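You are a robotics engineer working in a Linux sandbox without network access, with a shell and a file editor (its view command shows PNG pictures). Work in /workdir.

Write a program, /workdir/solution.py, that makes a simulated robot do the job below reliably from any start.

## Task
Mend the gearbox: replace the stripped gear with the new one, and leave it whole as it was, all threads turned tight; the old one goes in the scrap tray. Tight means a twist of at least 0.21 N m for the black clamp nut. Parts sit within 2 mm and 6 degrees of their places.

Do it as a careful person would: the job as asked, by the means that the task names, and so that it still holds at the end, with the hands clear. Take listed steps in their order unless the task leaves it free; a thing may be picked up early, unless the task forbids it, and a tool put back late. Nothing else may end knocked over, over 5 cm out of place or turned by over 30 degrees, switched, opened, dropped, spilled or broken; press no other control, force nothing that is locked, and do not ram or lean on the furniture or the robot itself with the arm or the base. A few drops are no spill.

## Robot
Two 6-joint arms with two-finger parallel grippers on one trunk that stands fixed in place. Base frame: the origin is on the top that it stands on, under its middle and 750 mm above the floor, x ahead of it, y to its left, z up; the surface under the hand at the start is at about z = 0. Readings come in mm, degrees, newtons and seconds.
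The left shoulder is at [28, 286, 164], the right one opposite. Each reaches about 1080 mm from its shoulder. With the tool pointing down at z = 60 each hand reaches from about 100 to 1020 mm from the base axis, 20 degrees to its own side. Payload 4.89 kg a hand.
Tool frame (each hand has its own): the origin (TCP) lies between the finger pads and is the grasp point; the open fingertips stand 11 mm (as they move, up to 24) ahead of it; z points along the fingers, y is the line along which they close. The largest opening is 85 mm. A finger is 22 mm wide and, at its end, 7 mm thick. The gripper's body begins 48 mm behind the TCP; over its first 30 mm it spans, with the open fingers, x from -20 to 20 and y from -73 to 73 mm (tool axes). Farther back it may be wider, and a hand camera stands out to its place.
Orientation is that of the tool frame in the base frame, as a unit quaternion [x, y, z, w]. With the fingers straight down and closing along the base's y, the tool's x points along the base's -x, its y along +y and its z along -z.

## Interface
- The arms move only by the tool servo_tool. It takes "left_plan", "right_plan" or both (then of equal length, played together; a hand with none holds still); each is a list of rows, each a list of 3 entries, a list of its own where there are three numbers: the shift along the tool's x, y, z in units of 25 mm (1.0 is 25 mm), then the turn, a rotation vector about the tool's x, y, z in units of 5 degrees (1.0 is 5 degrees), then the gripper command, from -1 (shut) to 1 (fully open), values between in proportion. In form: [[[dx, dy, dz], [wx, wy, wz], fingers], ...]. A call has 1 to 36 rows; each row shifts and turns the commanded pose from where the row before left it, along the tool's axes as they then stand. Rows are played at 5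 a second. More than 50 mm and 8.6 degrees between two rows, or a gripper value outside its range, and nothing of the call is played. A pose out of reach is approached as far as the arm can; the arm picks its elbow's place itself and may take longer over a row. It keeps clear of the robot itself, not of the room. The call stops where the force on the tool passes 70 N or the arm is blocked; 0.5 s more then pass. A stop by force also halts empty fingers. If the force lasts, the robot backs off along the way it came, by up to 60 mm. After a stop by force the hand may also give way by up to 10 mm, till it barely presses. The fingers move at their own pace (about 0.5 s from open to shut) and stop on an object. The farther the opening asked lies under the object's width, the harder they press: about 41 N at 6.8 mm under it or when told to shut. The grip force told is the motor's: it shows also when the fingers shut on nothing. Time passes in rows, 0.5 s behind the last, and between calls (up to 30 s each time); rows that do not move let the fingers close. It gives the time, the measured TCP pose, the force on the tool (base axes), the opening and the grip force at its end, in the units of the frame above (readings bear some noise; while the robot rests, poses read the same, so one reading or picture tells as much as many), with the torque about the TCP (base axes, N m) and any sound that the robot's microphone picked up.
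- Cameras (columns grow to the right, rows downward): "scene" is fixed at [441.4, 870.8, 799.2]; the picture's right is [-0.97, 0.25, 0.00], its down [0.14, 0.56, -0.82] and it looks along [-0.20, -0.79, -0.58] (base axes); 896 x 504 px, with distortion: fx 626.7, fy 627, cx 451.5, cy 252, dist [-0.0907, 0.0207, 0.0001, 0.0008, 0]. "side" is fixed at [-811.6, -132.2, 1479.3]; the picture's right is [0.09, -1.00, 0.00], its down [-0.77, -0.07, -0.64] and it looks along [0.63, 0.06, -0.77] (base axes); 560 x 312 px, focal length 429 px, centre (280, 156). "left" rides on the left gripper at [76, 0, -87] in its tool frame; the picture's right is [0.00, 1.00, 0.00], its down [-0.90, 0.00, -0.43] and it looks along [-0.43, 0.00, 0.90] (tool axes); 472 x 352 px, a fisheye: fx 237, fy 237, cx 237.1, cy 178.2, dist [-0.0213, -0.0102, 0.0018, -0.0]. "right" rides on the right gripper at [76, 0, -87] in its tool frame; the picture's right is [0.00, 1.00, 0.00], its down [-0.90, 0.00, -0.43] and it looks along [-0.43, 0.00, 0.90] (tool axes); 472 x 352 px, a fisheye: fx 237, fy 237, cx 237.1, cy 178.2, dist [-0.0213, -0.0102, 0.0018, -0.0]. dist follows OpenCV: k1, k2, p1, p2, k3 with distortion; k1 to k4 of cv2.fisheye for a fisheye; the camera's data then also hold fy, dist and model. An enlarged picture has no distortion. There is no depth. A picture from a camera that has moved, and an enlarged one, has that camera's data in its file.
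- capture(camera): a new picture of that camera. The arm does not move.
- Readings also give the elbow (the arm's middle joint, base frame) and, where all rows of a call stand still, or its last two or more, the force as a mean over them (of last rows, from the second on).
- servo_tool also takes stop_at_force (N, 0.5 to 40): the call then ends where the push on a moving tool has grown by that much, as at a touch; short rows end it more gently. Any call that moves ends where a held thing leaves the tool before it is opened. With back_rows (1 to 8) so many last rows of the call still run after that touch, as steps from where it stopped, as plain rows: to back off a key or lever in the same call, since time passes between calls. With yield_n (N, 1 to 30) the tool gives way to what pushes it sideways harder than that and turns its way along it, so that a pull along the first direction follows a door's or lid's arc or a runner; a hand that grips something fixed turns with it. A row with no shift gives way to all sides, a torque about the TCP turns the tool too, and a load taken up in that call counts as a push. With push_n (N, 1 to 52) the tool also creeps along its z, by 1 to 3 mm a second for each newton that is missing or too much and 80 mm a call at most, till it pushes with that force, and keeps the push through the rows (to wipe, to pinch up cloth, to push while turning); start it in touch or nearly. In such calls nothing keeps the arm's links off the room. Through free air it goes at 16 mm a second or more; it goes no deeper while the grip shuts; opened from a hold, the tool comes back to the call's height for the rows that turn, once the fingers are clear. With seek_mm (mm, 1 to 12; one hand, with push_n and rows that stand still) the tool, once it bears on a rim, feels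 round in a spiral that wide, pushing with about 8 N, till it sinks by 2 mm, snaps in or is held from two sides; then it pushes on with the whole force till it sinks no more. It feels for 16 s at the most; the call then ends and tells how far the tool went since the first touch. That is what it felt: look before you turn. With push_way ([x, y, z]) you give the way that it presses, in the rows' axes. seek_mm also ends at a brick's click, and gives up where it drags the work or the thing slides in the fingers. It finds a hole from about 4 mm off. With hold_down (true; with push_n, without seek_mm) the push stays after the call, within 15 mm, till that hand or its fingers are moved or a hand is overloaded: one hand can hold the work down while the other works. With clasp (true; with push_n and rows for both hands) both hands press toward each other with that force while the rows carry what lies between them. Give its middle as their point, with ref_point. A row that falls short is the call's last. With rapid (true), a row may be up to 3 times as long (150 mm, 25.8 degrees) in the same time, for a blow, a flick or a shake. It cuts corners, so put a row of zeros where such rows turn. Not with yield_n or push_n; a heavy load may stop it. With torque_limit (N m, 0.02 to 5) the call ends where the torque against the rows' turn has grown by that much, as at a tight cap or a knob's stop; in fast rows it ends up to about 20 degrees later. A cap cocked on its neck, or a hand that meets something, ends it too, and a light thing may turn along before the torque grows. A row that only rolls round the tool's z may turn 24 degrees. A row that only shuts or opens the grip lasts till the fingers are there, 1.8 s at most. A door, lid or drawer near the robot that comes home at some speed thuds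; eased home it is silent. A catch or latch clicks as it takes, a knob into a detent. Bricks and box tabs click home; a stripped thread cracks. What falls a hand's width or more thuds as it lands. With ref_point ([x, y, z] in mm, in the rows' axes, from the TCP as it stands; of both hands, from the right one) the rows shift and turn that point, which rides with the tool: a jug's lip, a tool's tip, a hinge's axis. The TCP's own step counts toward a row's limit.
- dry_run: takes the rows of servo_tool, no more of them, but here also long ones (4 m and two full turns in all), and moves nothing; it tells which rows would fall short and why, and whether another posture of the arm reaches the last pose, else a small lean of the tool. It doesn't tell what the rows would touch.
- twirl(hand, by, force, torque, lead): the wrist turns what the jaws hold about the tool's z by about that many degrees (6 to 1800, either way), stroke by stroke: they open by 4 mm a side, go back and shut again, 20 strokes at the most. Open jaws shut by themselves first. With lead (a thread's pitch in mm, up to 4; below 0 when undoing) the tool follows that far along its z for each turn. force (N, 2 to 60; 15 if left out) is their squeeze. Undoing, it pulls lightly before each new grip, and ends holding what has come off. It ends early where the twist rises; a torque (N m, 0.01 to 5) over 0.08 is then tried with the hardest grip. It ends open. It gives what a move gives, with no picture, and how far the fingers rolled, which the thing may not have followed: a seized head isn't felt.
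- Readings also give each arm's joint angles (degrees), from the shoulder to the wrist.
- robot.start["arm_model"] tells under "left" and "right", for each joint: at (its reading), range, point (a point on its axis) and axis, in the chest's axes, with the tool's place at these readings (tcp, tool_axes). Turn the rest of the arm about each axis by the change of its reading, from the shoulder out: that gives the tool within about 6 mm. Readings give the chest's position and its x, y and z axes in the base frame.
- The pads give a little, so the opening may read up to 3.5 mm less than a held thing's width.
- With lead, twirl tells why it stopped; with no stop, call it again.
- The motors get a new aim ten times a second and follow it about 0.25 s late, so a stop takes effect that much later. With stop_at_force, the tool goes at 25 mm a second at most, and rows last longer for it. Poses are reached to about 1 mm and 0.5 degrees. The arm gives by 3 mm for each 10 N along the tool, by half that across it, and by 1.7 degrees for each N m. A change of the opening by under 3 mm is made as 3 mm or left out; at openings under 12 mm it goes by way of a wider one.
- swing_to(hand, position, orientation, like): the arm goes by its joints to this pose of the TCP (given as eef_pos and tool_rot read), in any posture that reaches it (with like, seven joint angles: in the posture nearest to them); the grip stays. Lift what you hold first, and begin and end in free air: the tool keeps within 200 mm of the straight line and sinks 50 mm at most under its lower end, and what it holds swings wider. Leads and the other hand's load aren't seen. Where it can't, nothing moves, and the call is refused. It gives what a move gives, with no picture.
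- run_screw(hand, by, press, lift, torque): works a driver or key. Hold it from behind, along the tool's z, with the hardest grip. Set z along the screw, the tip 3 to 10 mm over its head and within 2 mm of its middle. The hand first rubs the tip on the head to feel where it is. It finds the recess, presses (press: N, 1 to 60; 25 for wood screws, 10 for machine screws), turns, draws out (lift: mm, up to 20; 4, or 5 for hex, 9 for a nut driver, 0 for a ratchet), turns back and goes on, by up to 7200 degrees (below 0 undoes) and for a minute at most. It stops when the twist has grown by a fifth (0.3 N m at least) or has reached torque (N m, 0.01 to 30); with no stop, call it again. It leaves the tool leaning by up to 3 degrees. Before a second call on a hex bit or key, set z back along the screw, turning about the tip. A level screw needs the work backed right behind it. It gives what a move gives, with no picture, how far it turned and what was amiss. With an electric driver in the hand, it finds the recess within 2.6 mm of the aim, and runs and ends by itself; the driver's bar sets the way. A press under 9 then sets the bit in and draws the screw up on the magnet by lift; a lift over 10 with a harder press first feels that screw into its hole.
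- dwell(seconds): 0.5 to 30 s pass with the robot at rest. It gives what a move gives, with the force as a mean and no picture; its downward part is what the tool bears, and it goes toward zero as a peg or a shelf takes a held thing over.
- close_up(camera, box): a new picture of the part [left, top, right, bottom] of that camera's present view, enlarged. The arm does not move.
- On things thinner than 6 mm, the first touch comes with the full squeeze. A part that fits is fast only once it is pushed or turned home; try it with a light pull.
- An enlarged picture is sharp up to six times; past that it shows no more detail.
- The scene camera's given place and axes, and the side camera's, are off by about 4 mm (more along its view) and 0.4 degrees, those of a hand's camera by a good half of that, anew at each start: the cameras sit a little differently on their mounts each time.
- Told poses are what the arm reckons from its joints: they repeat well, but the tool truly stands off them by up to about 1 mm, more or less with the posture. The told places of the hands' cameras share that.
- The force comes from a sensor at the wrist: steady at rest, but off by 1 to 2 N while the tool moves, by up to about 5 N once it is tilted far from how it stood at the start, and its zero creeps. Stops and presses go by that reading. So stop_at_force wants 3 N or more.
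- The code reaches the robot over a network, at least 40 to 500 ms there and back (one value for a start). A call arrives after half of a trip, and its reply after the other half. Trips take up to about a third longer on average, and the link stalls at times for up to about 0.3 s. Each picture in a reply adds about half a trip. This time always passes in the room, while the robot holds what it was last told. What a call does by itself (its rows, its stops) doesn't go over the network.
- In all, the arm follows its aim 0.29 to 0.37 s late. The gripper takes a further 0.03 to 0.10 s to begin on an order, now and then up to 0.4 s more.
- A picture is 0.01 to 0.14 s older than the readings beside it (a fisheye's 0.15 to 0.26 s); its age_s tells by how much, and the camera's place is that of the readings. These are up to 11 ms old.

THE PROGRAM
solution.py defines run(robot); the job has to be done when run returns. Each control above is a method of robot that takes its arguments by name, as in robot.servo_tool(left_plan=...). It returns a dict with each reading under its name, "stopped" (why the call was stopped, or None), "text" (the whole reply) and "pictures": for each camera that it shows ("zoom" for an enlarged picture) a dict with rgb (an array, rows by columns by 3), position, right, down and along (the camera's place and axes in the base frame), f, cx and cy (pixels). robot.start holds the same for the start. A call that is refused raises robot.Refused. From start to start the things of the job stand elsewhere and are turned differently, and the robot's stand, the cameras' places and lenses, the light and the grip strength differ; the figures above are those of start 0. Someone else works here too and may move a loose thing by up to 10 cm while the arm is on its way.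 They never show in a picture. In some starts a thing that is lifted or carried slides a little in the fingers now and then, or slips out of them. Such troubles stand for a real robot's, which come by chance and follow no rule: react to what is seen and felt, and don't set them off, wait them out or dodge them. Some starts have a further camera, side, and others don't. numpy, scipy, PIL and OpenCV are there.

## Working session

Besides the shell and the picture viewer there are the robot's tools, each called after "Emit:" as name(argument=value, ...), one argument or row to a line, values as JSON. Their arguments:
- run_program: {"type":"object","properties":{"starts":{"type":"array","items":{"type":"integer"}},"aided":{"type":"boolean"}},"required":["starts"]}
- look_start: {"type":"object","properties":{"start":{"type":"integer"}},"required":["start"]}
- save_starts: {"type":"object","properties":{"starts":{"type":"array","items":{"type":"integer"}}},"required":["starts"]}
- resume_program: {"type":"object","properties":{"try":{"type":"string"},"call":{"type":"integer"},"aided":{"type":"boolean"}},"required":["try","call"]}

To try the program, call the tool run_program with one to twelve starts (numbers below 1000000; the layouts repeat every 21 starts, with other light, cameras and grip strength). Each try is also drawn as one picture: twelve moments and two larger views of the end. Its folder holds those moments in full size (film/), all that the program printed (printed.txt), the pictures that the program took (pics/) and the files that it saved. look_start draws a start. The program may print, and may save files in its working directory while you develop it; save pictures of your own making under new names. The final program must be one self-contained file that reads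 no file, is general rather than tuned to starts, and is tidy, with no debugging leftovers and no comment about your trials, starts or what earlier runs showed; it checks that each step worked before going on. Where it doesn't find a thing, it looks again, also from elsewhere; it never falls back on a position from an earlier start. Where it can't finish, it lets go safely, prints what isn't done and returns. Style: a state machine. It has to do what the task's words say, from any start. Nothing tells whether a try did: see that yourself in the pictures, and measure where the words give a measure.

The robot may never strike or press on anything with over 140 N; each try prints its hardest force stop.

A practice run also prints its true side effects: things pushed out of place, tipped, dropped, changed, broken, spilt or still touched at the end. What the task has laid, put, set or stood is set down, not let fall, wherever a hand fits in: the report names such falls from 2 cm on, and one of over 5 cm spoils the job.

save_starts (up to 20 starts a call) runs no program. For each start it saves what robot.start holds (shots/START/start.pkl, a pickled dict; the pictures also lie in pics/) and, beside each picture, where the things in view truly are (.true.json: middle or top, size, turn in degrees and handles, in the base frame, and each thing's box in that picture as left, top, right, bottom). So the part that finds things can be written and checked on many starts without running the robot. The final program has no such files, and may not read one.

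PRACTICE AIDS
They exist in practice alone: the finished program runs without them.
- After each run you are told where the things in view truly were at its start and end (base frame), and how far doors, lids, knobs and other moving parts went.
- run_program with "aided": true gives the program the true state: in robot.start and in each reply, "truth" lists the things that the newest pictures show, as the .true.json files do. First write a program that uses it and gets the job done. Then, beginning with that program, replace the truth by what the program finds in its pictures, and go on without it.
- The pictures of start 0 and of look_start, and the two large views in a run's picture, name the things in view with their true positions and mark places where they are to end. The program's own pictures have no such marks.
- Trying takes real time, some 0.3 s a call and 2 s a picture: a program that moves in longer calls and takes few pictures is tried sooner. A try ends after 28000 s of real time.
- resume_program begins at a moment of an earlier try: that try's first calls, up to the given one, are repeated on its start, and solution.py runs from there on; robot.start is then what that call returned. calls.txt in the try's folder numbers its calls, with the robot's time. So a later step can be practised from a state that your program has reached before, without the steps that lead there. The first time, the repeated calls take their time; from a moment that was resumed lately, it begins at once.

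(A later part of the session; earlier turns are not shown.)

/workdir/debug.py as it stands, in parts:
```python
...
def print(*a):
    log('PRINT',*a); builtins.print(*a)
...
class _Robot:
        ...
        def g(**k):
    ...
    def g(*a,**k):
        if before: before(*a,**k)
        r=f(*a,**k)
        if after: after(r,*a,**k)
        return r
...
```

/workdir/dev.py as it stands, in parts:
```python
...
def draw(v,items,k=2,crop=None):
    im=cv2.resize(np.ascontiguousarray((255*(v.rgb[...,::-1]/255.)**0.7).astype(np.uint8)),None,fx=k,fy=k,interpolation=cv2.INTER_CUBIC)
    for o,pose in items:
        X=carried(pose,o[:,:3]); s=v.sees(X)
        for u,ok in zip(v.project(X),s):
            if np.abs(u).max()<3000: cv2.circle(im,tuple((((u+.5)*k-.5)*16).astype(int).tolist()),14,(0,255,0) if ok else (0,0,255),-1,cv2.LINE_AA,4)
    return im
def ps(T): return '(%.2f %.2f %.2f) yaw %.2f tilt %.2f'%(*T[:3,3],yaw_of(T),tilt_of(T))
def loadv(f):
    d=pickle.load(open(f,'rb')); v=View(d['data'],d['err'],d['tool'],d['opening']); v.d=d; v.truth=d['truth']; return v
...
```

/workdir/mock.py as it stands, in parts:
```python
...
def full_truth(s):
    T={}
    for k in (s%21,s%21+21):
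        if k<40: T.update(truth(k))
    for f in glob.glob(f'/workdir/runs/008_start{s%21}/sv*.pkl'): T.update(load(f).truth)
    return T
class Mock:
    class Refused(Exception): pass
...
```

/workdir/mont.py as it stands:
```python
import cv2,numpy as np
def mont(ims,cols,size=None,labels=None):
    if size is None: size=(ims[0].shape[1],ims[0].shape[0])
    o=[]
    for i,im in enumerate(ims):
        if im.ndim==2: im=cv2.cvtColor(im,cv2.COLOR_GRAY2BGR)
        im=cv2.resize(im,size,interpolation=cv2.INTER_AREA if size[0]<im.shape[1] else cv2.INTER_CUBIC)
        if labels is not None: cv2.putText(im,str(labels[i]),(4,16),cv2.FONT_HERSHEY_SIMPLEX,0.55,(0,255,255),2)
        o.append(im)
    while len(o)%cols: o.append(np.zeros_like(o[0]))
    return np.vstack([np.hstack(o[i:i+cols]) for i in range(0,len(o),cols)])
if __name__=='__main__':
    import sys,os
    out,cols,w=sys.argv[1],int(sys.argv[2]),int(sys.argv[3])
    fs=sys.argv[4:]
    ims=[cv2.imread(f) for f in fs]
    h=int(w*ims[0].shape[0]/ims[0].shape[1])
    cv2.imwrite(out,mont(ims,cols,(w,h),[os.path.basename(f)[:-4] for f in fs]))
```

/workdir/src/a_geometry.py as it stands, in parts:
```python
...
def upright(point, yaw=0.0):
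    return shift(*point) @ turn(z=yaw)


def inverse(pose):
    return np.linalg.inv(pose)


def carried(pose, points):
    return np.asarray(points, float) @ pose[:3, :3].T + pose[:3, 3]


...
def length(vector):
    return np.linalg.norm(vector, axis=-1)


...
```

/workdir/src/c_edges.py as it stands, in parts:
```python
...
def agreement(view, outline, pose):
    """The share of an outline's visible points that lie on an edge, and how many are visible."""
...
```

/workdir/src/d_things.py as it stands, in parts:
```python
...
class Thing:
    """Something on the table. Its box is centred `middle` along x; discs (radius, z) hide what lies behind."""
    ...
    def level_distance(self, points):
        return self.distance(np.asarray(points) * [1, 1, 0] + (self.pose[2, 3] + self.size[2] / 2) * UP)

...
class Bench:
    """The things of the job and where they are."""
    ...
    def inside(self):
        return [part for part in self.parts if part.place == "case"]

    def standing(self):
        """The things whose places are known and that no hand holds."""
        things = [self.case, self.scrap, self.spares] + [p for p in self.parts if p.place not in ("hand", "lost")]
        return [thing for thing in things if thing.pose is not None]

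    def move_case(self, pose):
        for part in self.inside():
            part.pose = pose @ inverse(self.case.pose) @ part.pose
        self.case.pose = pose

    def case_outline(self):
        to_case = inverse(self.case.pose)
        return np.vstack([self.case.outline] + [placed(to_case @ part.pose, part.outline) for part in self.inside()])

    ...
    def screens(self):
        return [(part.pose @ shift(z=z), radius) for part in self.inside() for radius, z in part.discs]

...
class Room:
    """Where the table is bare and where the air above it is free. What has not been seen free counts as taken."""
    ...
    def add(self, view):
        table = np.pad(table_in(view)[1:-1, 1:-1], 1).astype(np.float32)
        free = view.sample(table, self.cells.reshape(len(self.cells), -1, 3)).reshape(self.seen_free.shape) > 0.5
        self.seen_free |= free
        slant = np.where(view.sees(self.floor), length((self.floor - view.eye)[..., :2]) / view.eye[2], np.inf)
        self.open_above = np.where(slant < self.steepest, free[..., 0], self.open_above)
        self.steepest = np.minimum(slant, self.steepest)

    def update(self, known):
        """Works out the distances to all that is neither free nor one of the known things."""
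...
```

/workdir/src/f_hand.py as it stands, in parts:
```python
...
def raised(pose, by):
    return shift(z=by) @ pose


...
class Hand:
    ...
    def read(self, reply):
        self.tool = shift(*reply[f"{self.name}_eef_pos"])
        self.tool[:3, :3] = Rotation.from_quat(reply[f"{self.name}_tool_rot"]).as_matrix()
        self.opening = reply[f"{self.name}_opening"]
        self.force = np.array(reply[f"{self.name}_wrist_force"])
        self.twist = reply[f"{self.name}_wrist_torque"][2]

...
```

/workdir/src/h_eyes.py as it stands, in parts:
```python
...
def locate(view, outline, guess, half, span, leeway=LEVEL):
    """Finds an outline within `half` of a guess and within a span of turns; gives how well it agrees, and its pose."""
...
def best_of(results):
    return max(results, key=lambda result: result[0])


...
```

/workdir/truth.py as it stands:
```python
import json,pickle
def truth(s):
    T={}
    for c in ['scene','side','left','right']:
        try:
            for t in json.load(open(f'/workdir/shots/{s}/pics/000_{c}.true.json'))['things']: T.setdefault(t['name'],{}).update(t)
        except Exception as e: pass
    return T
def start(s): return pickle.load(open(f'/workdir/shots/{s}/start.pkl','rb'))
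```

Emit:
run_program(
  starts=[21,31,33,38],
  aided=true,
)

```text
start 21: the program ran to its end; ended at 61 s after 42 calls; force stops 0; side effects: none; picture: runs/011_start21/film.png
truly, at the start (base frame, mm): gearbox case middle [142.0, -8.0, 45.0], turned -72.0 degrees; new gear middle [237.0, 250.0, 14.0], turned -83.0 degrees; orange output gear middle [152.0, -38.0, 82.0], turned -72.0 degrees; clear gearbox cover middle [142.0, -8.0, 84.0], turned -72.0 degrees; black clamp nut middle [137.0, 7.0, 93.0], turned -72.0 degrees; stripped gear middle [137.0, 7.0, 64.0], turned -72.0 degrees; gears scrap top [212.0, -373.0, 4.0], turned -73.0 degrees; gearbox leaflet middle [468.0, -89.0, 133.0], turned -99.0 degrees
truly, at the end (base frame, mm): gearbox case middle [142.0, -8.0, 45.0], turned -72.0 degrees; brass pinion middle [125.0, 45.0, 59.0], turned -72.0 degrees; new gear middle [237.0, 250.0, 14.0], turned -83.0 degrees; orange output gear middle [152.0, -38.0, 82.0], turned -72.0 degrees; clear gearbox cover middle [142.0, -8.0, 84.0], turned -72.0 degrees; black clamp nut middle [137.0, 7.0, 93.0], turned -72.0 degrees; stripped gear middle [137.0, 7.0, 64.0], turned -72.0 degrees; gears scrap top [212.0, -373.0, 4.0], turned -73.0 degrees; gearbox leaflet middle [468.0, -89.0, 133.0], turned -99.0 degrees

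start 31: the program ran to its end; ended at 42 s after 32 calls; force stops 0; side effects: none; picture: runs/011_start31/film.png
truly, at the start (base frame, mm): gearbox case middle [208.0, -298.0, 45.0], turned -54.0 degrees; brass pinion middle [174.0, -253.0, 59.0], turned -54.0 degrees; new gear middle [233.0, -20.0, 14.0], turned -93.0 degrees; orange output gear middle [227.0, -324.0, 82.0], turned -54.0 degrees; clear gearbox cover middle [208.0, -298.0, 84.0], turned -54.0 degrees; black clamp nut middle [198.0, -285.0, 93.0], turned -54.0 degrees; stripped gear middle [198.0, -285.0, 64.0], turned -54.0 degrees; gears scrap top [198.0, -607.0, 4.0], turned -110.0 degrees; gearbox leaflet middle [482.0, -312.0, 133.0], turned -72.0 degrees; spares tray middle [237.0, -21.0, 21.0], turned -93.0 degrees; scrap tray middle [198.0, -607.0, 26.0], turned -110.0 degrees; blue t-shirt middle [310.0, 272.0, 28.0], its own corners (two of the hem, then the upper outer ends) [[252.0, 220.0, 2.0], [289.0, 308.0, 1.0], [369.0, 208.0, 1.0], [327.0, 225.0, 37.0]], the middle of its top edge [335.0, 235.0, 29.0], 22% lying open
truly, at the end (base frame, mm): gearbox case middle [208.0, -298.0, 45.0], turned -54.0 degrees; brass pinion middle [174.0, -253.0, 59.0], turned -54.0 degrees; new gear middle [233.0, -20.0, 14.0], turned -93.0 degrees; orange output gear middle [227.0, -324.0, 82.0], turned -54.0 degrees; clear gearbox cover middle [208.0, -298.0, 84.0], turned -54.0 degrees; black clamp nut middle [198.0, -285.0, 93.0], turned -54.0 degrees; stripped gear middle [198.0, -285.0, 64.0], turned -54.0 degrees; gears scrap top [198.0, -607.0, 4.0], turned -110.0 degrees; gearbox leaflet middle [482.0, -312.0, 133.0], turned -72.0 degrees; spares tray middle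 [237.0, -21.0, 21.0], turned -93.0 degrees

start 33: the program ran to its end; ended at 54 s after 38 calls; force stops 0; side effects: none; picture: runs/011_start33/film.png
truly, at the start (base frame, mm): gearbox case middle [214.0, 450.0, 45.0], turned 97.0 degrees; brass pinion middle [221.0, 395.0, 59.0], turned 97.0 degrees; new gear middle [93.0, 162.0, 14.0], turned 84.0 degrees; orange output gear middle [210.0, 482.0, 82.0], turned 97.0 degrees; clear gearbox cover middle [214.0, 450.0, 84.0], turned 97.0 degrees; black clamp nut middle [216.0, 435.0, 93.0], turned 97.0 degrees; stripped gear middle [216.0, 435.0, 64.0], turned 97.0 degrees; gears scrap top [88.0, 740.0, 4.0], turned 112.0 degrees
truly, at the end (base frame, mm): gearbox case middle [214.0, 450.0, 45.0], turned 97.0 degrees; brass pinion middle [221.0, 395.0, 59.0], turned 97.0 degrees; new gear middle [93.0, 162.0, 14.0], turned 84.0 degrees; orange output gear middle [210.0, 482.0, 82.0], turned 97.0 degrees; clear gearbox cover middle [214.0, 450.0, 84.0], turned 97.0 degrees; black clamp nut middle [216.0, 435.0, 93.0], turned 97.0 degrees; stripped gear middle [216.0, 435.0, 64.0], turned 97.0 degrees; gears scrap top [88.0, 740.0, 4.0], turned 112.0 degrees; spares tray middle [89.0, 162.0, 21.0], turned 84.0 degrees

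start 38: the program ran to its end; ended at 47 s after 32 calls; force stops 0; side effects: none; picture: runs/011_start38/film.png
truly, at the start (base frame, mm): gearbox case middle [475.0, 190.0, 45.0], turned 79.0 degrees; brass pinion middle [465.0, 135.0, 59.0], turned 79.0 degrees; new gear middle [388.0, -149.0, 14.0], turned 88.0 degrees; orange output gear middle [481.0, 221.0, 82.0], turned 79.0 degrees; clear gearbox cover middle [475.0, 190.0, 84.0], turned 79.0 degrees; black clamp nut middle [472.0, 174.0, 93.0], turned 79.0 degrees; stripped gear middle [472.0, 174.0, 64.0], turned 79.0 degrees; gears scrap top [393.0, 406.0, 4.0], turned 62.0 degrees; spares tray middle [384.0, -148.0, 21.0], turned 88.0 degrees; gearbox leaflet middle [181.0, 19.0, 133.0], turned 87.0 degrees; scrap tray middle [393.0, 406.0, 26.0], turned 62.0 degrees; blue plug middle [432.0, 648.0, 9.0], turned 0.0 degrees
truly, at the end (base frame, mm): gearbox case middle [475.0, 190.0, 45.0], turned 79.0 degrees; brass pinion middle [465.0, 135.0, 59.0], turned 79.0 degrees; new gear middle [388.0, -149.0, 14.0], turned 88.0 degrees; orange output gear middle [481.0, 221.0, 82.0], turned 79.0 degrees; clear gearbox cover middle [475.0, 190.0, 84.0], turned 79.0 degrees; black clamp nut middle [472.0, 174.0, 93.0], turned 79.0 degrees; stripped gear middle [472.0, 174.0, 64.0], turned 79.0 degrees; gears scrap top [393.0, 406.0, 4.0], turned 62.0 degrees; gearbox leaflet middle [181.0, 19.0, 133.0], turned 87.0 degrees; scrap tray middle [393.0, 406.0, 26.0], turned 62.0 degrees; spares tray middle [384.0, -148.0, 21.0], turned 88.0 degrees
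```

```bash
cd /workdir && for d in runs/011*; do echo $d; grep -v '^[0-9/]*     [lr] ' $d/log.txt | cut -c1-220; done; cat > room_show.py <<'EOF'
from dev import *
from mock import full_truth
ims=[]
for n in map(int,sys.argv[1:]):
    R=Room(); T=full_truth(n); b=Bench()
    for f in glob.glob(f'overviews/{n}/*.pkl'): R.add(loadv(f))
    P=lambda k,z=0,c='centre':upright([*T[k][c][:2],z],T[k]['yaw'])
    b.move_case(P('gearbox case')); b.scrap.pose=P('gears scrap',0,'top'); b.spares.pose=P('new gear')
    R.update(b.standing())
    H=((R.distances<0)*R.cells[...,2]+10*(R.distances<0)).max(2)
    im=np.dstack([H*0.85,(R.bare>0)*np.clip(90+R.bare*2,0,255),H*0.85]).astype(np.uint8)
    for t in (b.case,b.scrap,b.spares): im[t.level_distance(R.floor)<0]=(0,160,255)
    L=Thing('l',(420,193,265),pose=P('gearbox leaflet')); im[abs(L.level_distance(R.floor))<5]=255
    ims.append(im)
cv2.imwrite('v/a.jpg',mont([cv2.resize(i,None,fx=3,fy=3,interpolation=0) for i in ims],3,None,sys.argv[1:]))
EOF
for d in runs/011*; do n=$((${d##*start} % 21)); mkdir -p overviews/$n; cp $d/v00[1-6].pkl overviews/$n/; done; python3 room_show.py 0 10 12 17
```

```text
runs/011_start21
0/0 STATE survey None None None cpu0
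26/38       loc v8 n354 share 0.84 (237.5 252.8 4.0) y97.1 t0.0 d (-0.1 -0.2 0.0) 0.1
26/38   find new gear True (237.5 252.8 4.0) y97.1 t0.0 err (0.5 2.8 0.1) y0 truetilt 0
30/42       loc v10 n1455 share 0.31 (140.6 -4.9 0.0) y-71.7 t0.0 d (-0.4 0.1 0.0) 0.3
34/47       loc v12 n1455 share 0.31 (139.6 -10.7 0.0) y-71.8 t0.0 d (0.6 0.3 0.0) 0.2
40/59       loc v14 n1455 share 0.60 (142.5 -9.2 0.0) y-71.7 t0.0 d (-0.5 -0.2 0.0) 0.3
40/59   find gearbox True (142.5 -9.2 0.0) y-71.7 t0.0 err (0.5 -1.2 0.0) y0 truetilt 0
40/59 REFUSED row 1 steps farther than a row can; nothing moved
40/59 None
40/59 END
runs/011_start31
0/0 STATE survey None None None cpu0
24/32       loc v8 n354 share 0.95 (233.5 -19.3 4.0) y87.4 t0.0 d (-0.9 0.1 0.0) -13.5
24/32   find new gear True (233.5 -19.3 4.0) y87.4 t0.0 err (0.5 0.7 0.1) y0 truetilt 0
30/40       loc v10 n1455 share 0.59 (207.6 -297.4 0.0) y-53.6 t0.0 d (-1.4 -0.4 0.0) 1.4
30/40   find gearbox True (207.6 -297.4 0.0) y-53.6 t0.0 err (-0.4 0.6 -0.0) y0 truetilt 0
30/40 REFUSED row 1 steps farther than a row can; nothing moved
30/40 None
30/40 END
runs/011_start33
0/0 STATE survey None None None cpu0
24/35       loc v8 n354 share 0.85 (89.7 164.6 4.0) y84.2 t0.0 d (-0.1 -0.8 0.0) -0.9
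24/35   find new gear True (89.7 164.6 4.0) y84.2 t0.0 err (-3.3 2.6 0.1) y0 truetilt 0
30/42       loc v10 n1455 share 0.34 (215.1 449.7 0.0) y97.3 t0.0 d (0.1 -1.3 0.0) -1.7
36/52       loc v12 n1455 share 0.66 (215.6 452.4 0.0) y97.5 t0.0 d (0.6 -0.6 0.0) 1.5
36/52   find gearbox True (215.6 452.4 0.0) y97.5 t0.0 err (1.6 2.4 0.0) y1 truetilt 0
36/52 REFUSED row 1 steps farther than a row can; nothing moved
36/52 None
36/52 END
runs/011_start38
0/0 STATE survey None None None cpu0
24/36       loc v8 n354 share 0.84 (388.7 -148.1 4.0) y87.8 t0.0 d (-0.1 -0.3 0.0) -0.3
24/36   find new gear True (388.7 -148.1 4.0) y87.8 t0.0 err (0.7 0.9 0.1) y-0 truetilt 0
30/44       loc v10 n1455 share 0.57 (476.0 188.2 0.0) y79.4 t0.0 d (0.0 0.2 0.0) -0.6
30/44   find gearbox True (476.0 188.2 0.0) y79.4 t0.0 err (1.0 -1.8 0.0) y0 truetilt 0
30/44 REFUSED row 1 steps farther than a row can; nothing moved
30/44 None
30/44 ENDTraceback (most recent call last):
  File "/workdir/room_show.py", line 13, in <module>
    L=Thing('l',(420,193,265),pose=P('gearbox leaflet')); im[abs(L.level_distance(R.floor))<5]=255
                                   ~^^^^^^^^^^^^^^^^^^^
  File "/workdir/room_show.py", line 7, in <lambda>
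    P=lambda k,z=0,c='centre':upright([*T[k][c][:2],z],T[k]['yaw'])
                                        ~^^^
KeyError: 'gearbox leaflet'
```

View /workdir/v/a.jpg

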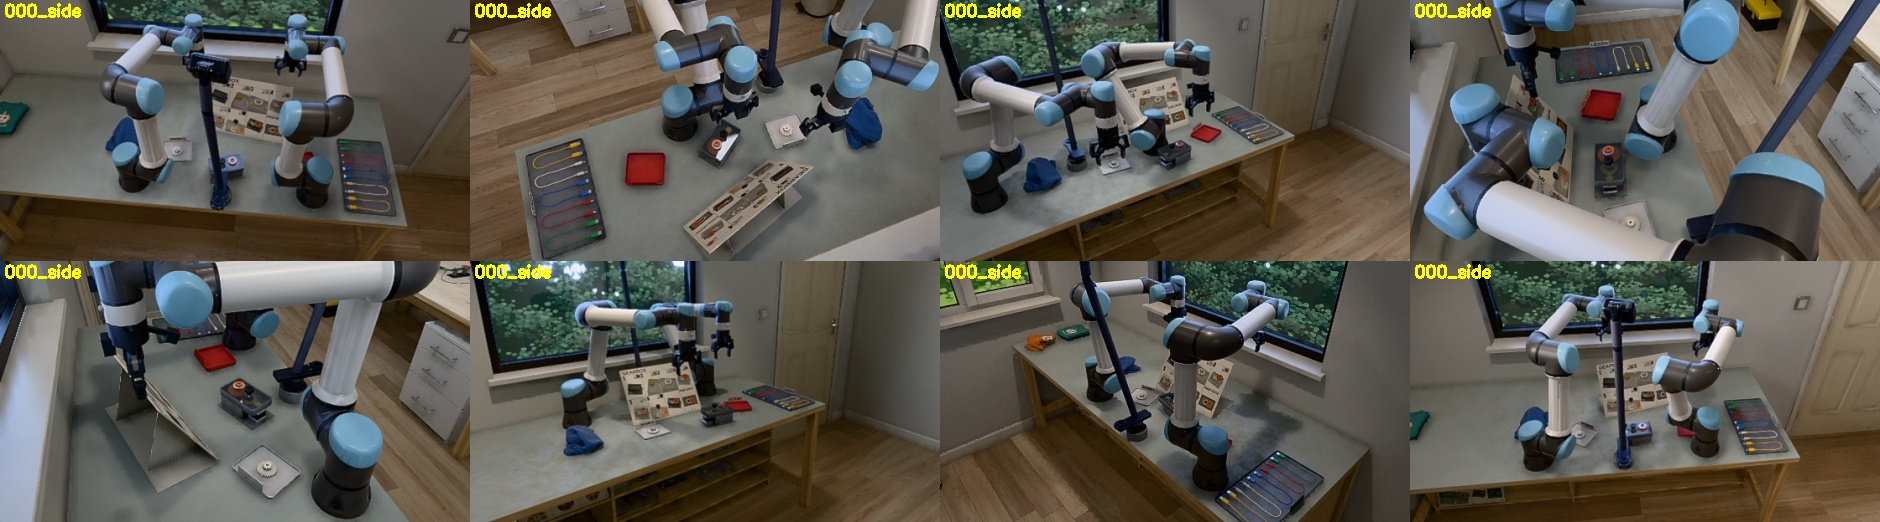

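```bash
cd /workdir && python3 - <<'EOF'
s=open('mock.py').read()
s=s.replace("    return T\nclass","    for f in glob.glob(f'/workdir/overviews/{s%21}/*.pkl'): T.update(loadv(f).truth)\n    T.setdefault('gearbox leaflet',dict(centre=[-170,600,133],yaw=70))\n    return T\nclass")
open('mock.py','w').write(s)
EOF
python3 room_show.py 0 10 12 17; cat > sv.py <<'EOF'
from dev import *
# sv.py out cols width run:id,id ...
ims=[];L=[]
for a in sys.argv[4:]:
    r,ids=a.split(':'); d=glob.glob(f'runs/{r}*')[0] if '_' not in r else glob.glob('runs/'+r.replace('_','_start'))[0]
    for i in ids.split(','):
        v=loadv(d+'/v%03d.pkl'%int(i)); im=draw(v,[],1)
        if im.shape[0]!=im.shape[1]: im=cv2.copyMakeBorder(im,0,im.shape[1]-im.shape[0],0,0,0)
        ims.append(im); L.append(f'{r}:{i} {v.d["state"]}')
w=int(sys.argv[3]); cv2.imwrite(sys.argv[1],mont(ims,int(sys.argv[2]),(w,w),L))
EOF
python3 sv.py v/b.jpg 5 380 011_21:10,12,14 011_33:10,12
```

```text
(no output)
```

View /workdir/v/a.jpg

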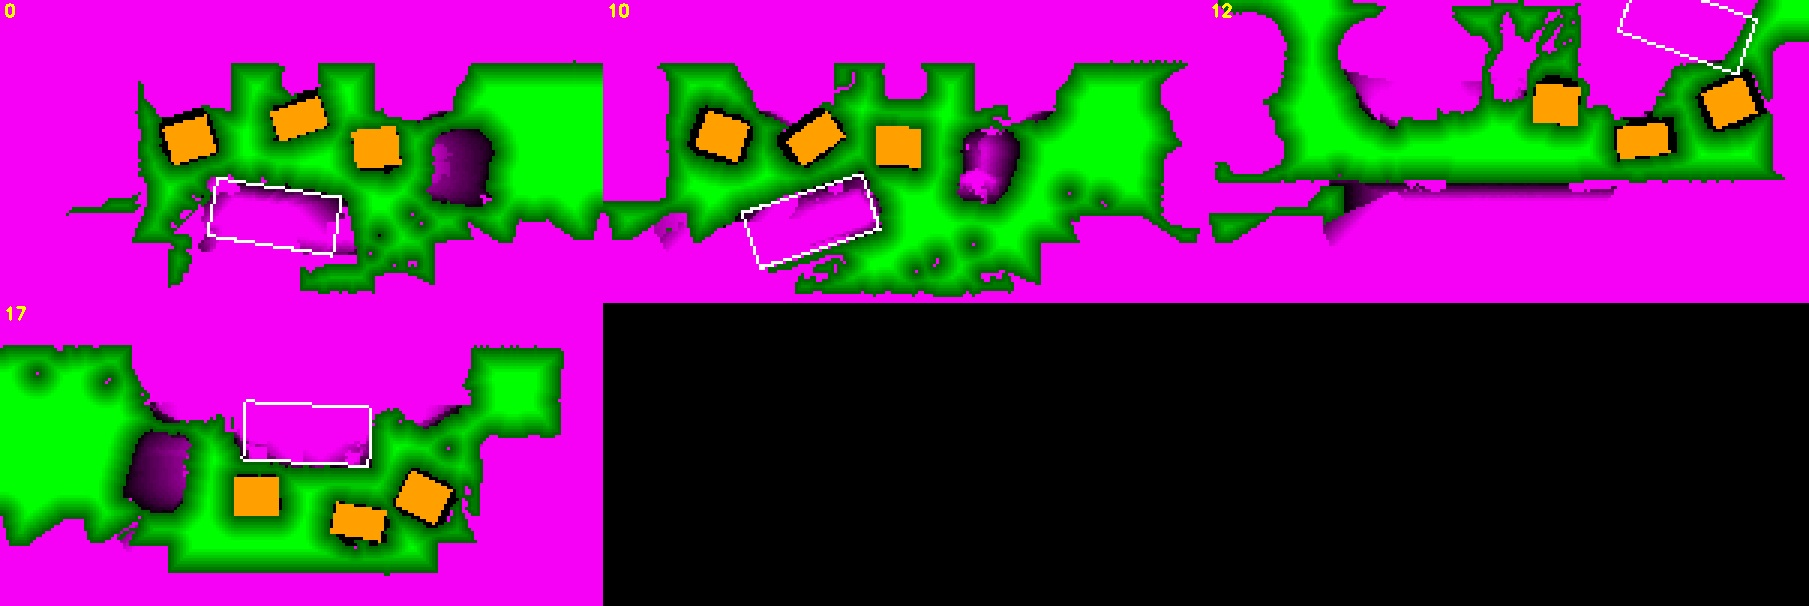

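View /workdir/v/b.jpg

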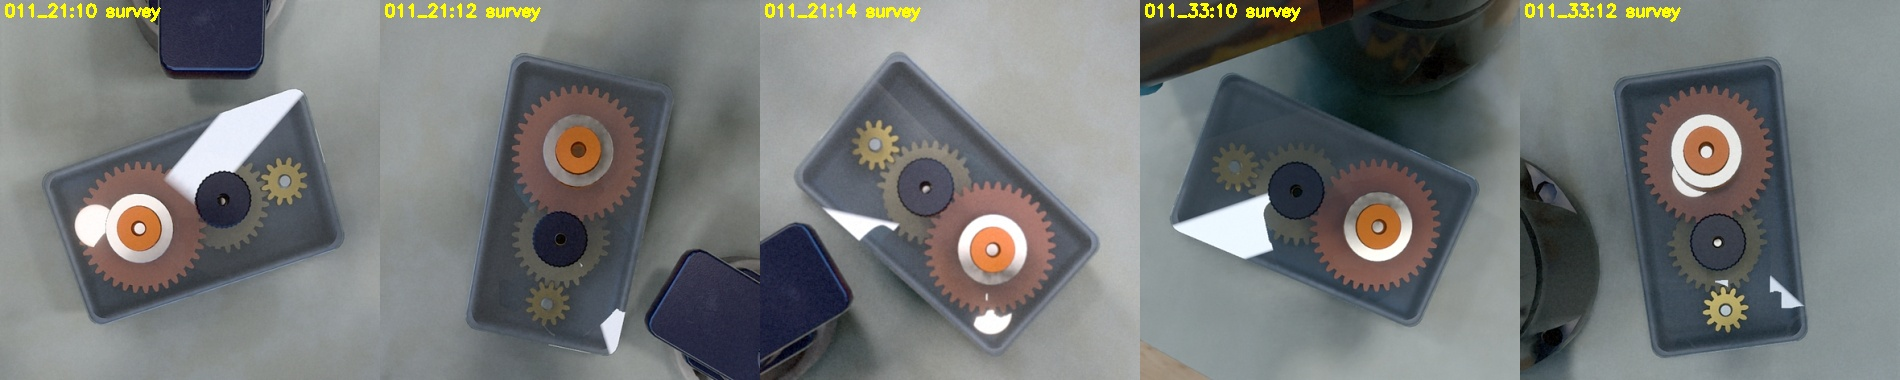

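```bash
cd /workdir && cat > t8.py <<'EOF'
from dev import *
ims=[]
for f in ('011_start21/v010','011_start21/v012','011_start21/v014','011_start33/v010'):
    v=loadv(f'runs/{f}.pkl'); b=Bench(); c=v.truth['gearbox case']; b.move_case(upright([*c['centre'][:2],0],c['yaw']))
    o=b.case_outline(); sh,p=locate(v,o,b.case.pose,8,6); b.move_case(p); v.screens=b.screens()
    print(f,sh,ps(p),agreement(v,o,p),[(q.name,'%.2f %d'%agreement(v,q.outline,q.pose)) for q in [b.case]+b.inside()])
    for q in b.inside():
        s,pp=locate(v,q.outline,q.pose,2,min(q.period,30) if q.period<360 else 2); print('    ',q.name,'%.2f'%s,ps(inverse(q.pose)@pp))
    ims.append(draw(v,[(o,p)],2))
cv2.imwrite('v/a.jpg',mont(ims[:2],2))
EOF
python3 t8.py
```

```text
011_start21/v010 0.30839696526527405 (140.65 -4.90 0.00) yaw -71.79 tilt 0.00 (0.3130961060523987, 1012) [('gearbox', '0.31 79'), ('pinion', '0.12 96'), ('stripped gear', '0.15 153'), ('output gear', '0.51 362'), ('cover', '0.22 230'), ('clamp nut', '0.23 92')]
     pinion 0.99 (1.65 -0.12 0.00) yaw -0.02 tilt 0.00
     stripped gear 0.46 (1.03 -0.33 0.00) yaw -13.00 tilt 0.00
     output gear 0.54 (-0.12 0.05 0.00) yaw 0.05 tilt 0.00
     cover 0.33 (-0.10 -0.22 0.00) yaw -0.90 tilt 0.00
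     clamp nut 0.60 (1.08 0.14 0.00) yaw 0.00 tilt 0.00
011_start21/v012 0.3046312928199768 (139.61 -10.68 0.00) yaw -71.83 tilt 0.00 (0.3139825463294983, 1004) [('gearbox', '0.25 79'), ('pinion', '0.14 96'), ('stripped gear', '0.19 153'), ('output gear', '0.53 351'), ('cover', '0.17 233'), ('clamp nut', '0.29 92')]
     pinion 0.94 (1.87 -0.24 0.00) yaw 0.02 tilt 0.00
     stripped gear 0.54 (1.08 -0.34 0.00) yaw -12.93 tilt 0.00
     output gear 0.60 (-0.19 -0.09 0.00) yaw 0.07 tilt 0.00
     cover 0.44 (-0.51 -0.28 0.00) yaw 1.11 tilt 0.00
     clamp nut 0.58 (0.89 -0.32 0.00) yaw 0.00 tilt 0.00
011_start21/v014 0.6010399460792542 (142.52 -9.18 0.00) yaw -71.69 tilt 0.00 (0.7332521080970764, 1011) [('gearbox', '0.51 79'), ('pinion', '0.87 96'), ('stripped gear', '0.75 153'), ('output gear', '0.77 361'), ('cover', '0.60 230'), ('clamp nut', '0.94 92')]
     pinion 0.87 (0.03 -0.00 0.00) yaw 0.01 tilt 0.00
     stripped gear 0.75 (-0.03 -0.01 0.00) yaw 12.82 tilt 0.00
     output gear 0.76 (-0.05 0.02 0.00) yaw -0.01 tilt 0.00
     cover 0.67 (-0.04 -0.16 0.00) yaw 0.22 tilt 0.00
     clamp nut 0.94 (0.02 0.03 0.00) yaw -0.00 tilt 0.00
011_start33/v010 0.33433064818382263 (215.14 449.70 0.00) yaw 97.31 tilt 0.00 (0.34457963705062866, 1009) [('gearbox', '0.28 79'), ('pinion', '0.18 96'), ('stripped gear', '0.24 153'), ('output gear', '0.63 358'), ('cover', '0.07 231'), ('clamp nut', '0.30 92')]
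     pinion 0.97 (1.07 -0.05 0.00) yaw -0.00 tilt 0.00
     stripped gear 0.64 (0.55 -0.11 0.00) yaw 0.02 tilt 0.00
     output gear 0.76 (-0.27 -0.01 0.00) yaw 0.04 tilt 0.00
     cover 0.39 (-0.53 0.04 0.00) yaw 1.05 tilt 0.00
     clamp nut 0.77 (0.57 0.00 0.00) yaw 0.00 tilt 0.00
```

View /workdir/v/a.jpg

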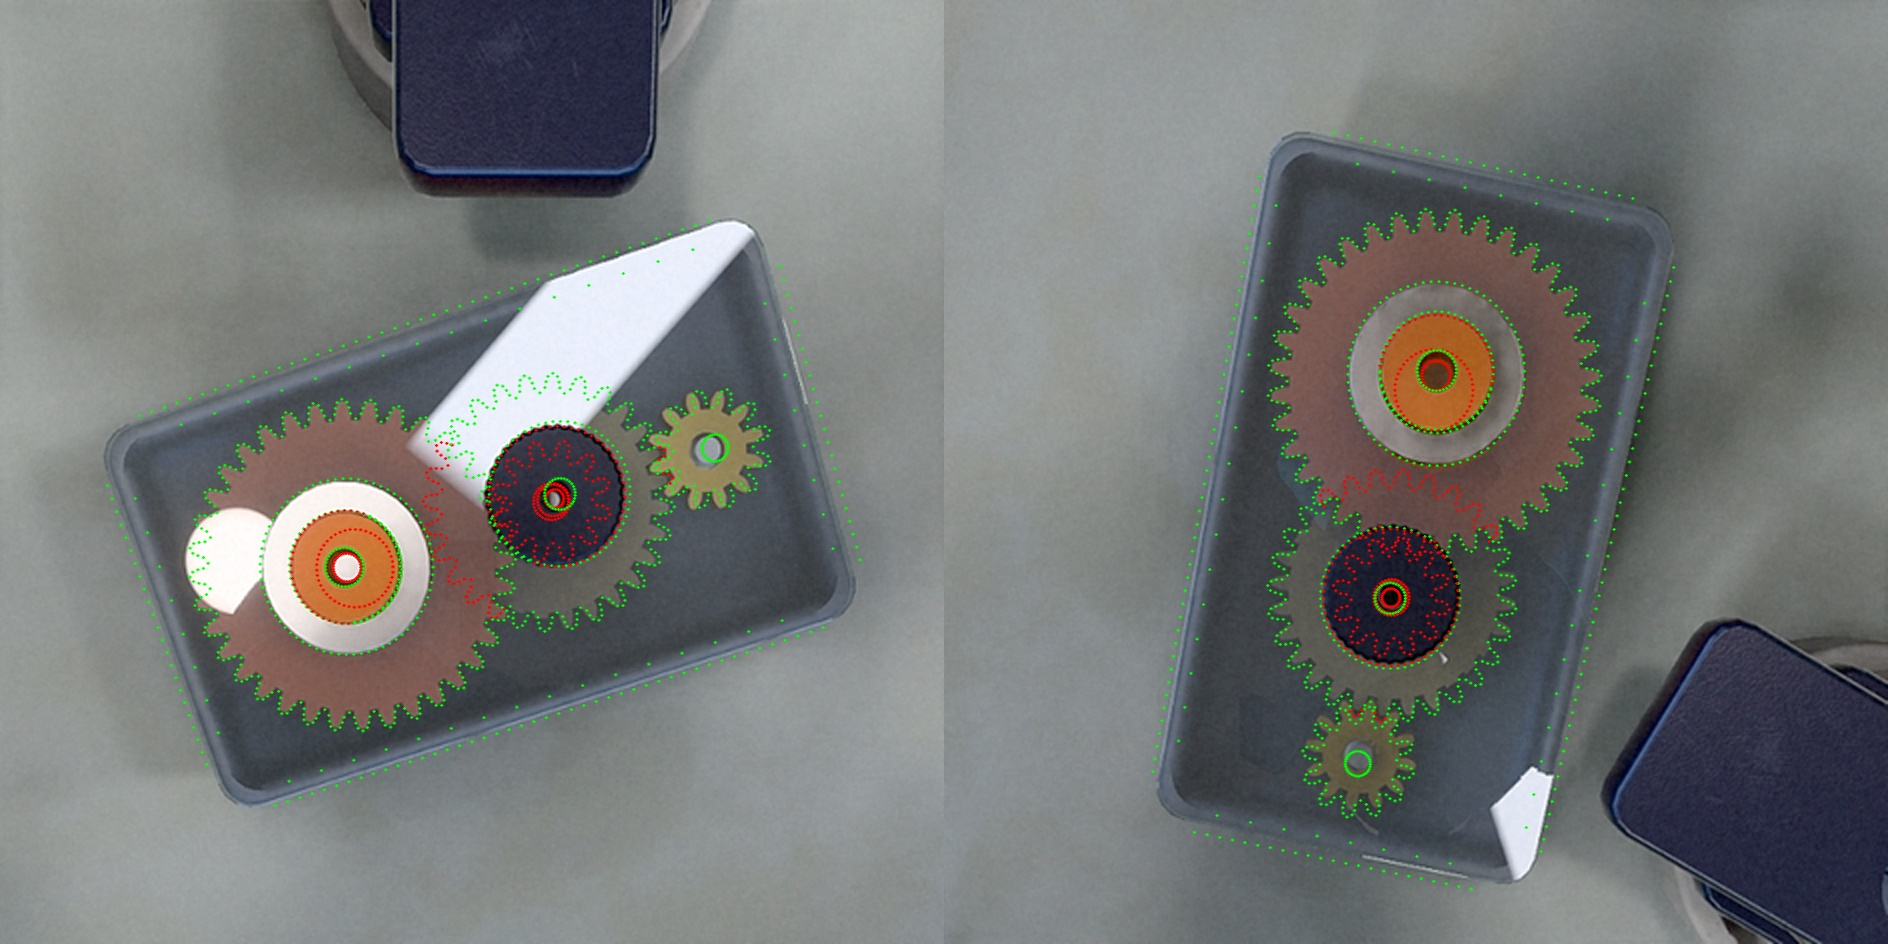

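```bash
cd /workdir && cat > t8.py <<'EOF'
from dev import *
for f in sorted(glob.glob('runs/011*/v0*.pkl')):
    v=loadv(f)
    if v.data.get('model')=='fisheye': continue
    b=Bench(); isg=f[-7:-4] in ('007','008')
    c=v.truth['new gear' if isg else 'gearbox case']; g=upright([*c['centre'][:2],4*isg],c['yaw']); b.move_case(g)
    o=b.new.outline if isg else b.case_outline()
    sh,p=best_of(locate(v,o,raised(g,z),8,3,(2,2,4,0,0,2)) for z in (-8,-4,0,4,8))
    print(f,v.d['hand'],'%.2f'%sh,p[:3,3]-g[:3,3],'dist %.0f'%length(v.eye-c['centre']),'f %.0f'%v.data['f'],'cam in tool',carried(inverse(v.tool),v.eye),v.data.get('age_s'))
EOF
python3 t8.py; grep '^[0-9/]*     [lr] ' runs/011_start21/log.txt
```

```text
runs/011_start21/v007.pkl right 0.99 [ 0.76  3.38 -6.31] dist 397 f 503 cam in tool [ 75.56  -0.73 -87.21] 0.204
runs/011_start21/v008.pkl right 0.97 [ 0.32  2.98 -4.82] dist 397 f 1732 cam in tool [ 75.45  -0.77 -87.34] 0.206
runs/011_start21/v009.pkl right 0.60 [-1.61  2.3  -7.84] dist 397 f 504 cam in tool [ 76.21  -0.06 -87.11] 0.231
runs/011_start21/v010.pkl right 0.57 [-1.39  2.56 -6.89] dist 397 f 786 cam in tool [ 76.09   0.14 -87.03] 0.207
runs/011_start21/v011.pkl right 0.65 [-2.43 -3.44 -7.7 ] dist 397 f 503 cam in tool [ 75.88   0.83 -87.  ] 0.219
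runs/011_start21/v012.pkl right 0.61 [-2.2  -3.54 -7.36] dist 397 f 785 cam in tool [ 75.96   0.88 -86.97] 0.202
runs/011_start21/v013.pkl left 0.65 [ 0.6  -0.95  0.61] dist 397 f 502 cam in tool [ 75.71  -0.2  -86.42] 0.231
runs/011_start21/v014.pkl left 0.61 [ 0.52 -1.19  0.3 ] dist 397 f 785 cam in tool [ 75.67   0.16 -86.33] 0.224
runs/011_start31/v007.pkl right 0.87 [ 1.11  0.84 -2.53] dist 397 f 504 cam in tool [ 75.95   0.39 -86.75] 0.17
runs/011_start31/v008.pkl right 0.95 [ 0.47  0.7  -1.53] dist 397 f 1732 cam in tool [ 75.88   0.19 -86.87] 0.178
runs/011_start31/v009.pkl left 0.64 [-0.13  0.52  0.51] dist 396 f 496 cam in tool [ 75.78   0.02 -86.67] 0.242
runs/011_start31/v010.pkl left 0.59 [-0.38  0.64  0.3 ] dist 396 f 788 cam in tool [ 75.54   0.1  -86.83] 0.247
runs/011_start33/v007.pkl right 0.97 [-3.    3.09  0.94] dist 398 f 504 cam in tool [ 76.1   -0.05 -86.91] 0.227
runs/011_start33/v008.pkl right 0.97 [-3.11  2.54  3.4 ] dist 397 f 1735 cam in tool [ 76.27  -0.15 -86.76] 0.247
runs/011_start33/v009.pkl left 0.65 [ 0.92  0.4  -5.4 ] dist 396 f 504 cam in tool [ 75.63  -0.27 -86.55] 0.216
runs/011_start33/v010.pkl left 0.61 [ 0.96 -0.06 -5.21] dist 396 f 791 cam in tool [ 75.73  -0.36 -86.73] 0.207
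runs/011_start33/v011.pkl right 0.72 [ 1.67  2.97 -0.17] dist 397 f 504 cam in tool [ 75.54  -0.22 -86.74] 0.235
runs/011_start33/v012.pkl right 0.66 [1.55 2.4  0.23] dist 397 f 780 cam in tool [ 75.5   -0.02 -86.96] 0.239
runs/011_start38/v007.pkl right 0.87 [0.95 1.04 4.18] dist 397 f 504 cam in tool [ 75.77  -0.32 -86.88] 0.17
runs/011_start38/v008.pkl right 0.94 [0.79 0.84 3.52] dist 397 f 1753 cam in tool [ 75.68  -0.49 -86.91] 0.171
runs/011_start38/v009.pkl left 0.65 [ 1.17 -1.8  -1.5 ] dist 397 f 503 cam in tool [ 75.44   0.05 -86.42] 0.19
runs/011_start38/v010.pkl left 0.64 [ 1.06 -1.69 -1.31] dist 397 f 789 cam in tool [ 75.54  -0.05 -86.39] 0.188
1/2     l 3  (537.2 162.4 419.8) q14 F (0.0 -0.3 -0.4) T-0.01 op 85.1 0.0
2/3     r 3  (526.5 -302.0 420.1) q-2 F (-0.1 -0.2 -0.2) T-0.01 op 85.1 0.0
4/7     l 13  (470.0 200.5 439.4) q87 F (0.9 -0.1 -0.1) T-0.05 op 85.1 0.2
7/10     l 12  (299.9 130.7 439.7) q21 F (-1.3 1.7 0.5) T0.11 op 85.1 0.1
10/13     l 6  (299.5 350.4 439.3) q-10 F (-1.3 1.6 0.4) T0.10 op 85.1 0.1
13/17     r 13  (469.7 -200.7 440.2) q87 F (0.0 0.5 -0.6) T-0.01 op 85.1 0.0
16/21     r 12  (300.1 -130.0 439.9) q21 F (-0.1 -0.1 -0.2) T-0.02 op 85.1 0.0
19/23     r 6  (299.0 -350.4 440.0) q-10 F (0.0 0.4 -0.3) T0.02 op 85.1 0.0
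22/34     l 7  (480.7 394.1 599.2) q0 F (-0.1 -0.3 -0.3) T0.00 op 85.1 0.0
24/38     r 14  (294.9 216.6 307.0) q82 F (-0.2 -0.2 -0.4) T-0.03 op 85.1 0.0
28/42     r 7  (204.8 -9.9 338.6) q45 F (-0.4 0.0 -0.3) T-0.01 op 85.1 0.1
32/47     r 16  (108.5 46.0 337.8) q-46 F (0.4 -0.9 -0.2) T0.01 op 85.1 0.0
36/54     r 18  (379.4 -286.3 600.2) q-0 F (-0.3 -0.2 -0.2) T-0.01 op 85.1 0.0
38/59     l 20  (108.6 -64.6 338.5) q-45 F (1.0 0.0 0.2) T0.02 op 85.1 0.1
```

```bash
cd /workdir && ls && wc -l src/*.py debug.py dev.py mock.py && cat build.sh
```

```text
__pycache__
build.sh
dbg.pkl
debug.py
dev.py
e1.py
e2.py
e3.py
e4.py
e5.py
e6.py
e7.py
e8.py
fit0.py
fit1.py
kin0.py
lib0.py
mock.py
mont.py
mount2.pkl
overviews
pics
room_show.py
runs
shots
solution.py
src
start0
sv.py
t1.py
t2.py
t3.py
t3b.py
t4.py
t5.py
t6.py
t7.py
t8.py
truth.py
v
   80 src/a_geometry.py
   82 src/b_view.py
  185 src/c_edges.py
  171 src/d_things.py
   69 src/e_arm.py
  131 src/f_hand.py
  137 src/g_plan.py
  206 src/h_eyes.py
  349 src/i_job.py
   64 debug.py
   26 dev.py
   90 mock.py
 1590 total
#!/bin/bash
cd /workdir; if [ "$1" = final ]; then cat src/*.py > solution.py; else cat src/*.py debug.py > solution.py; fi; python3 -m py_compile solution.py && wc -l solution.py
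```

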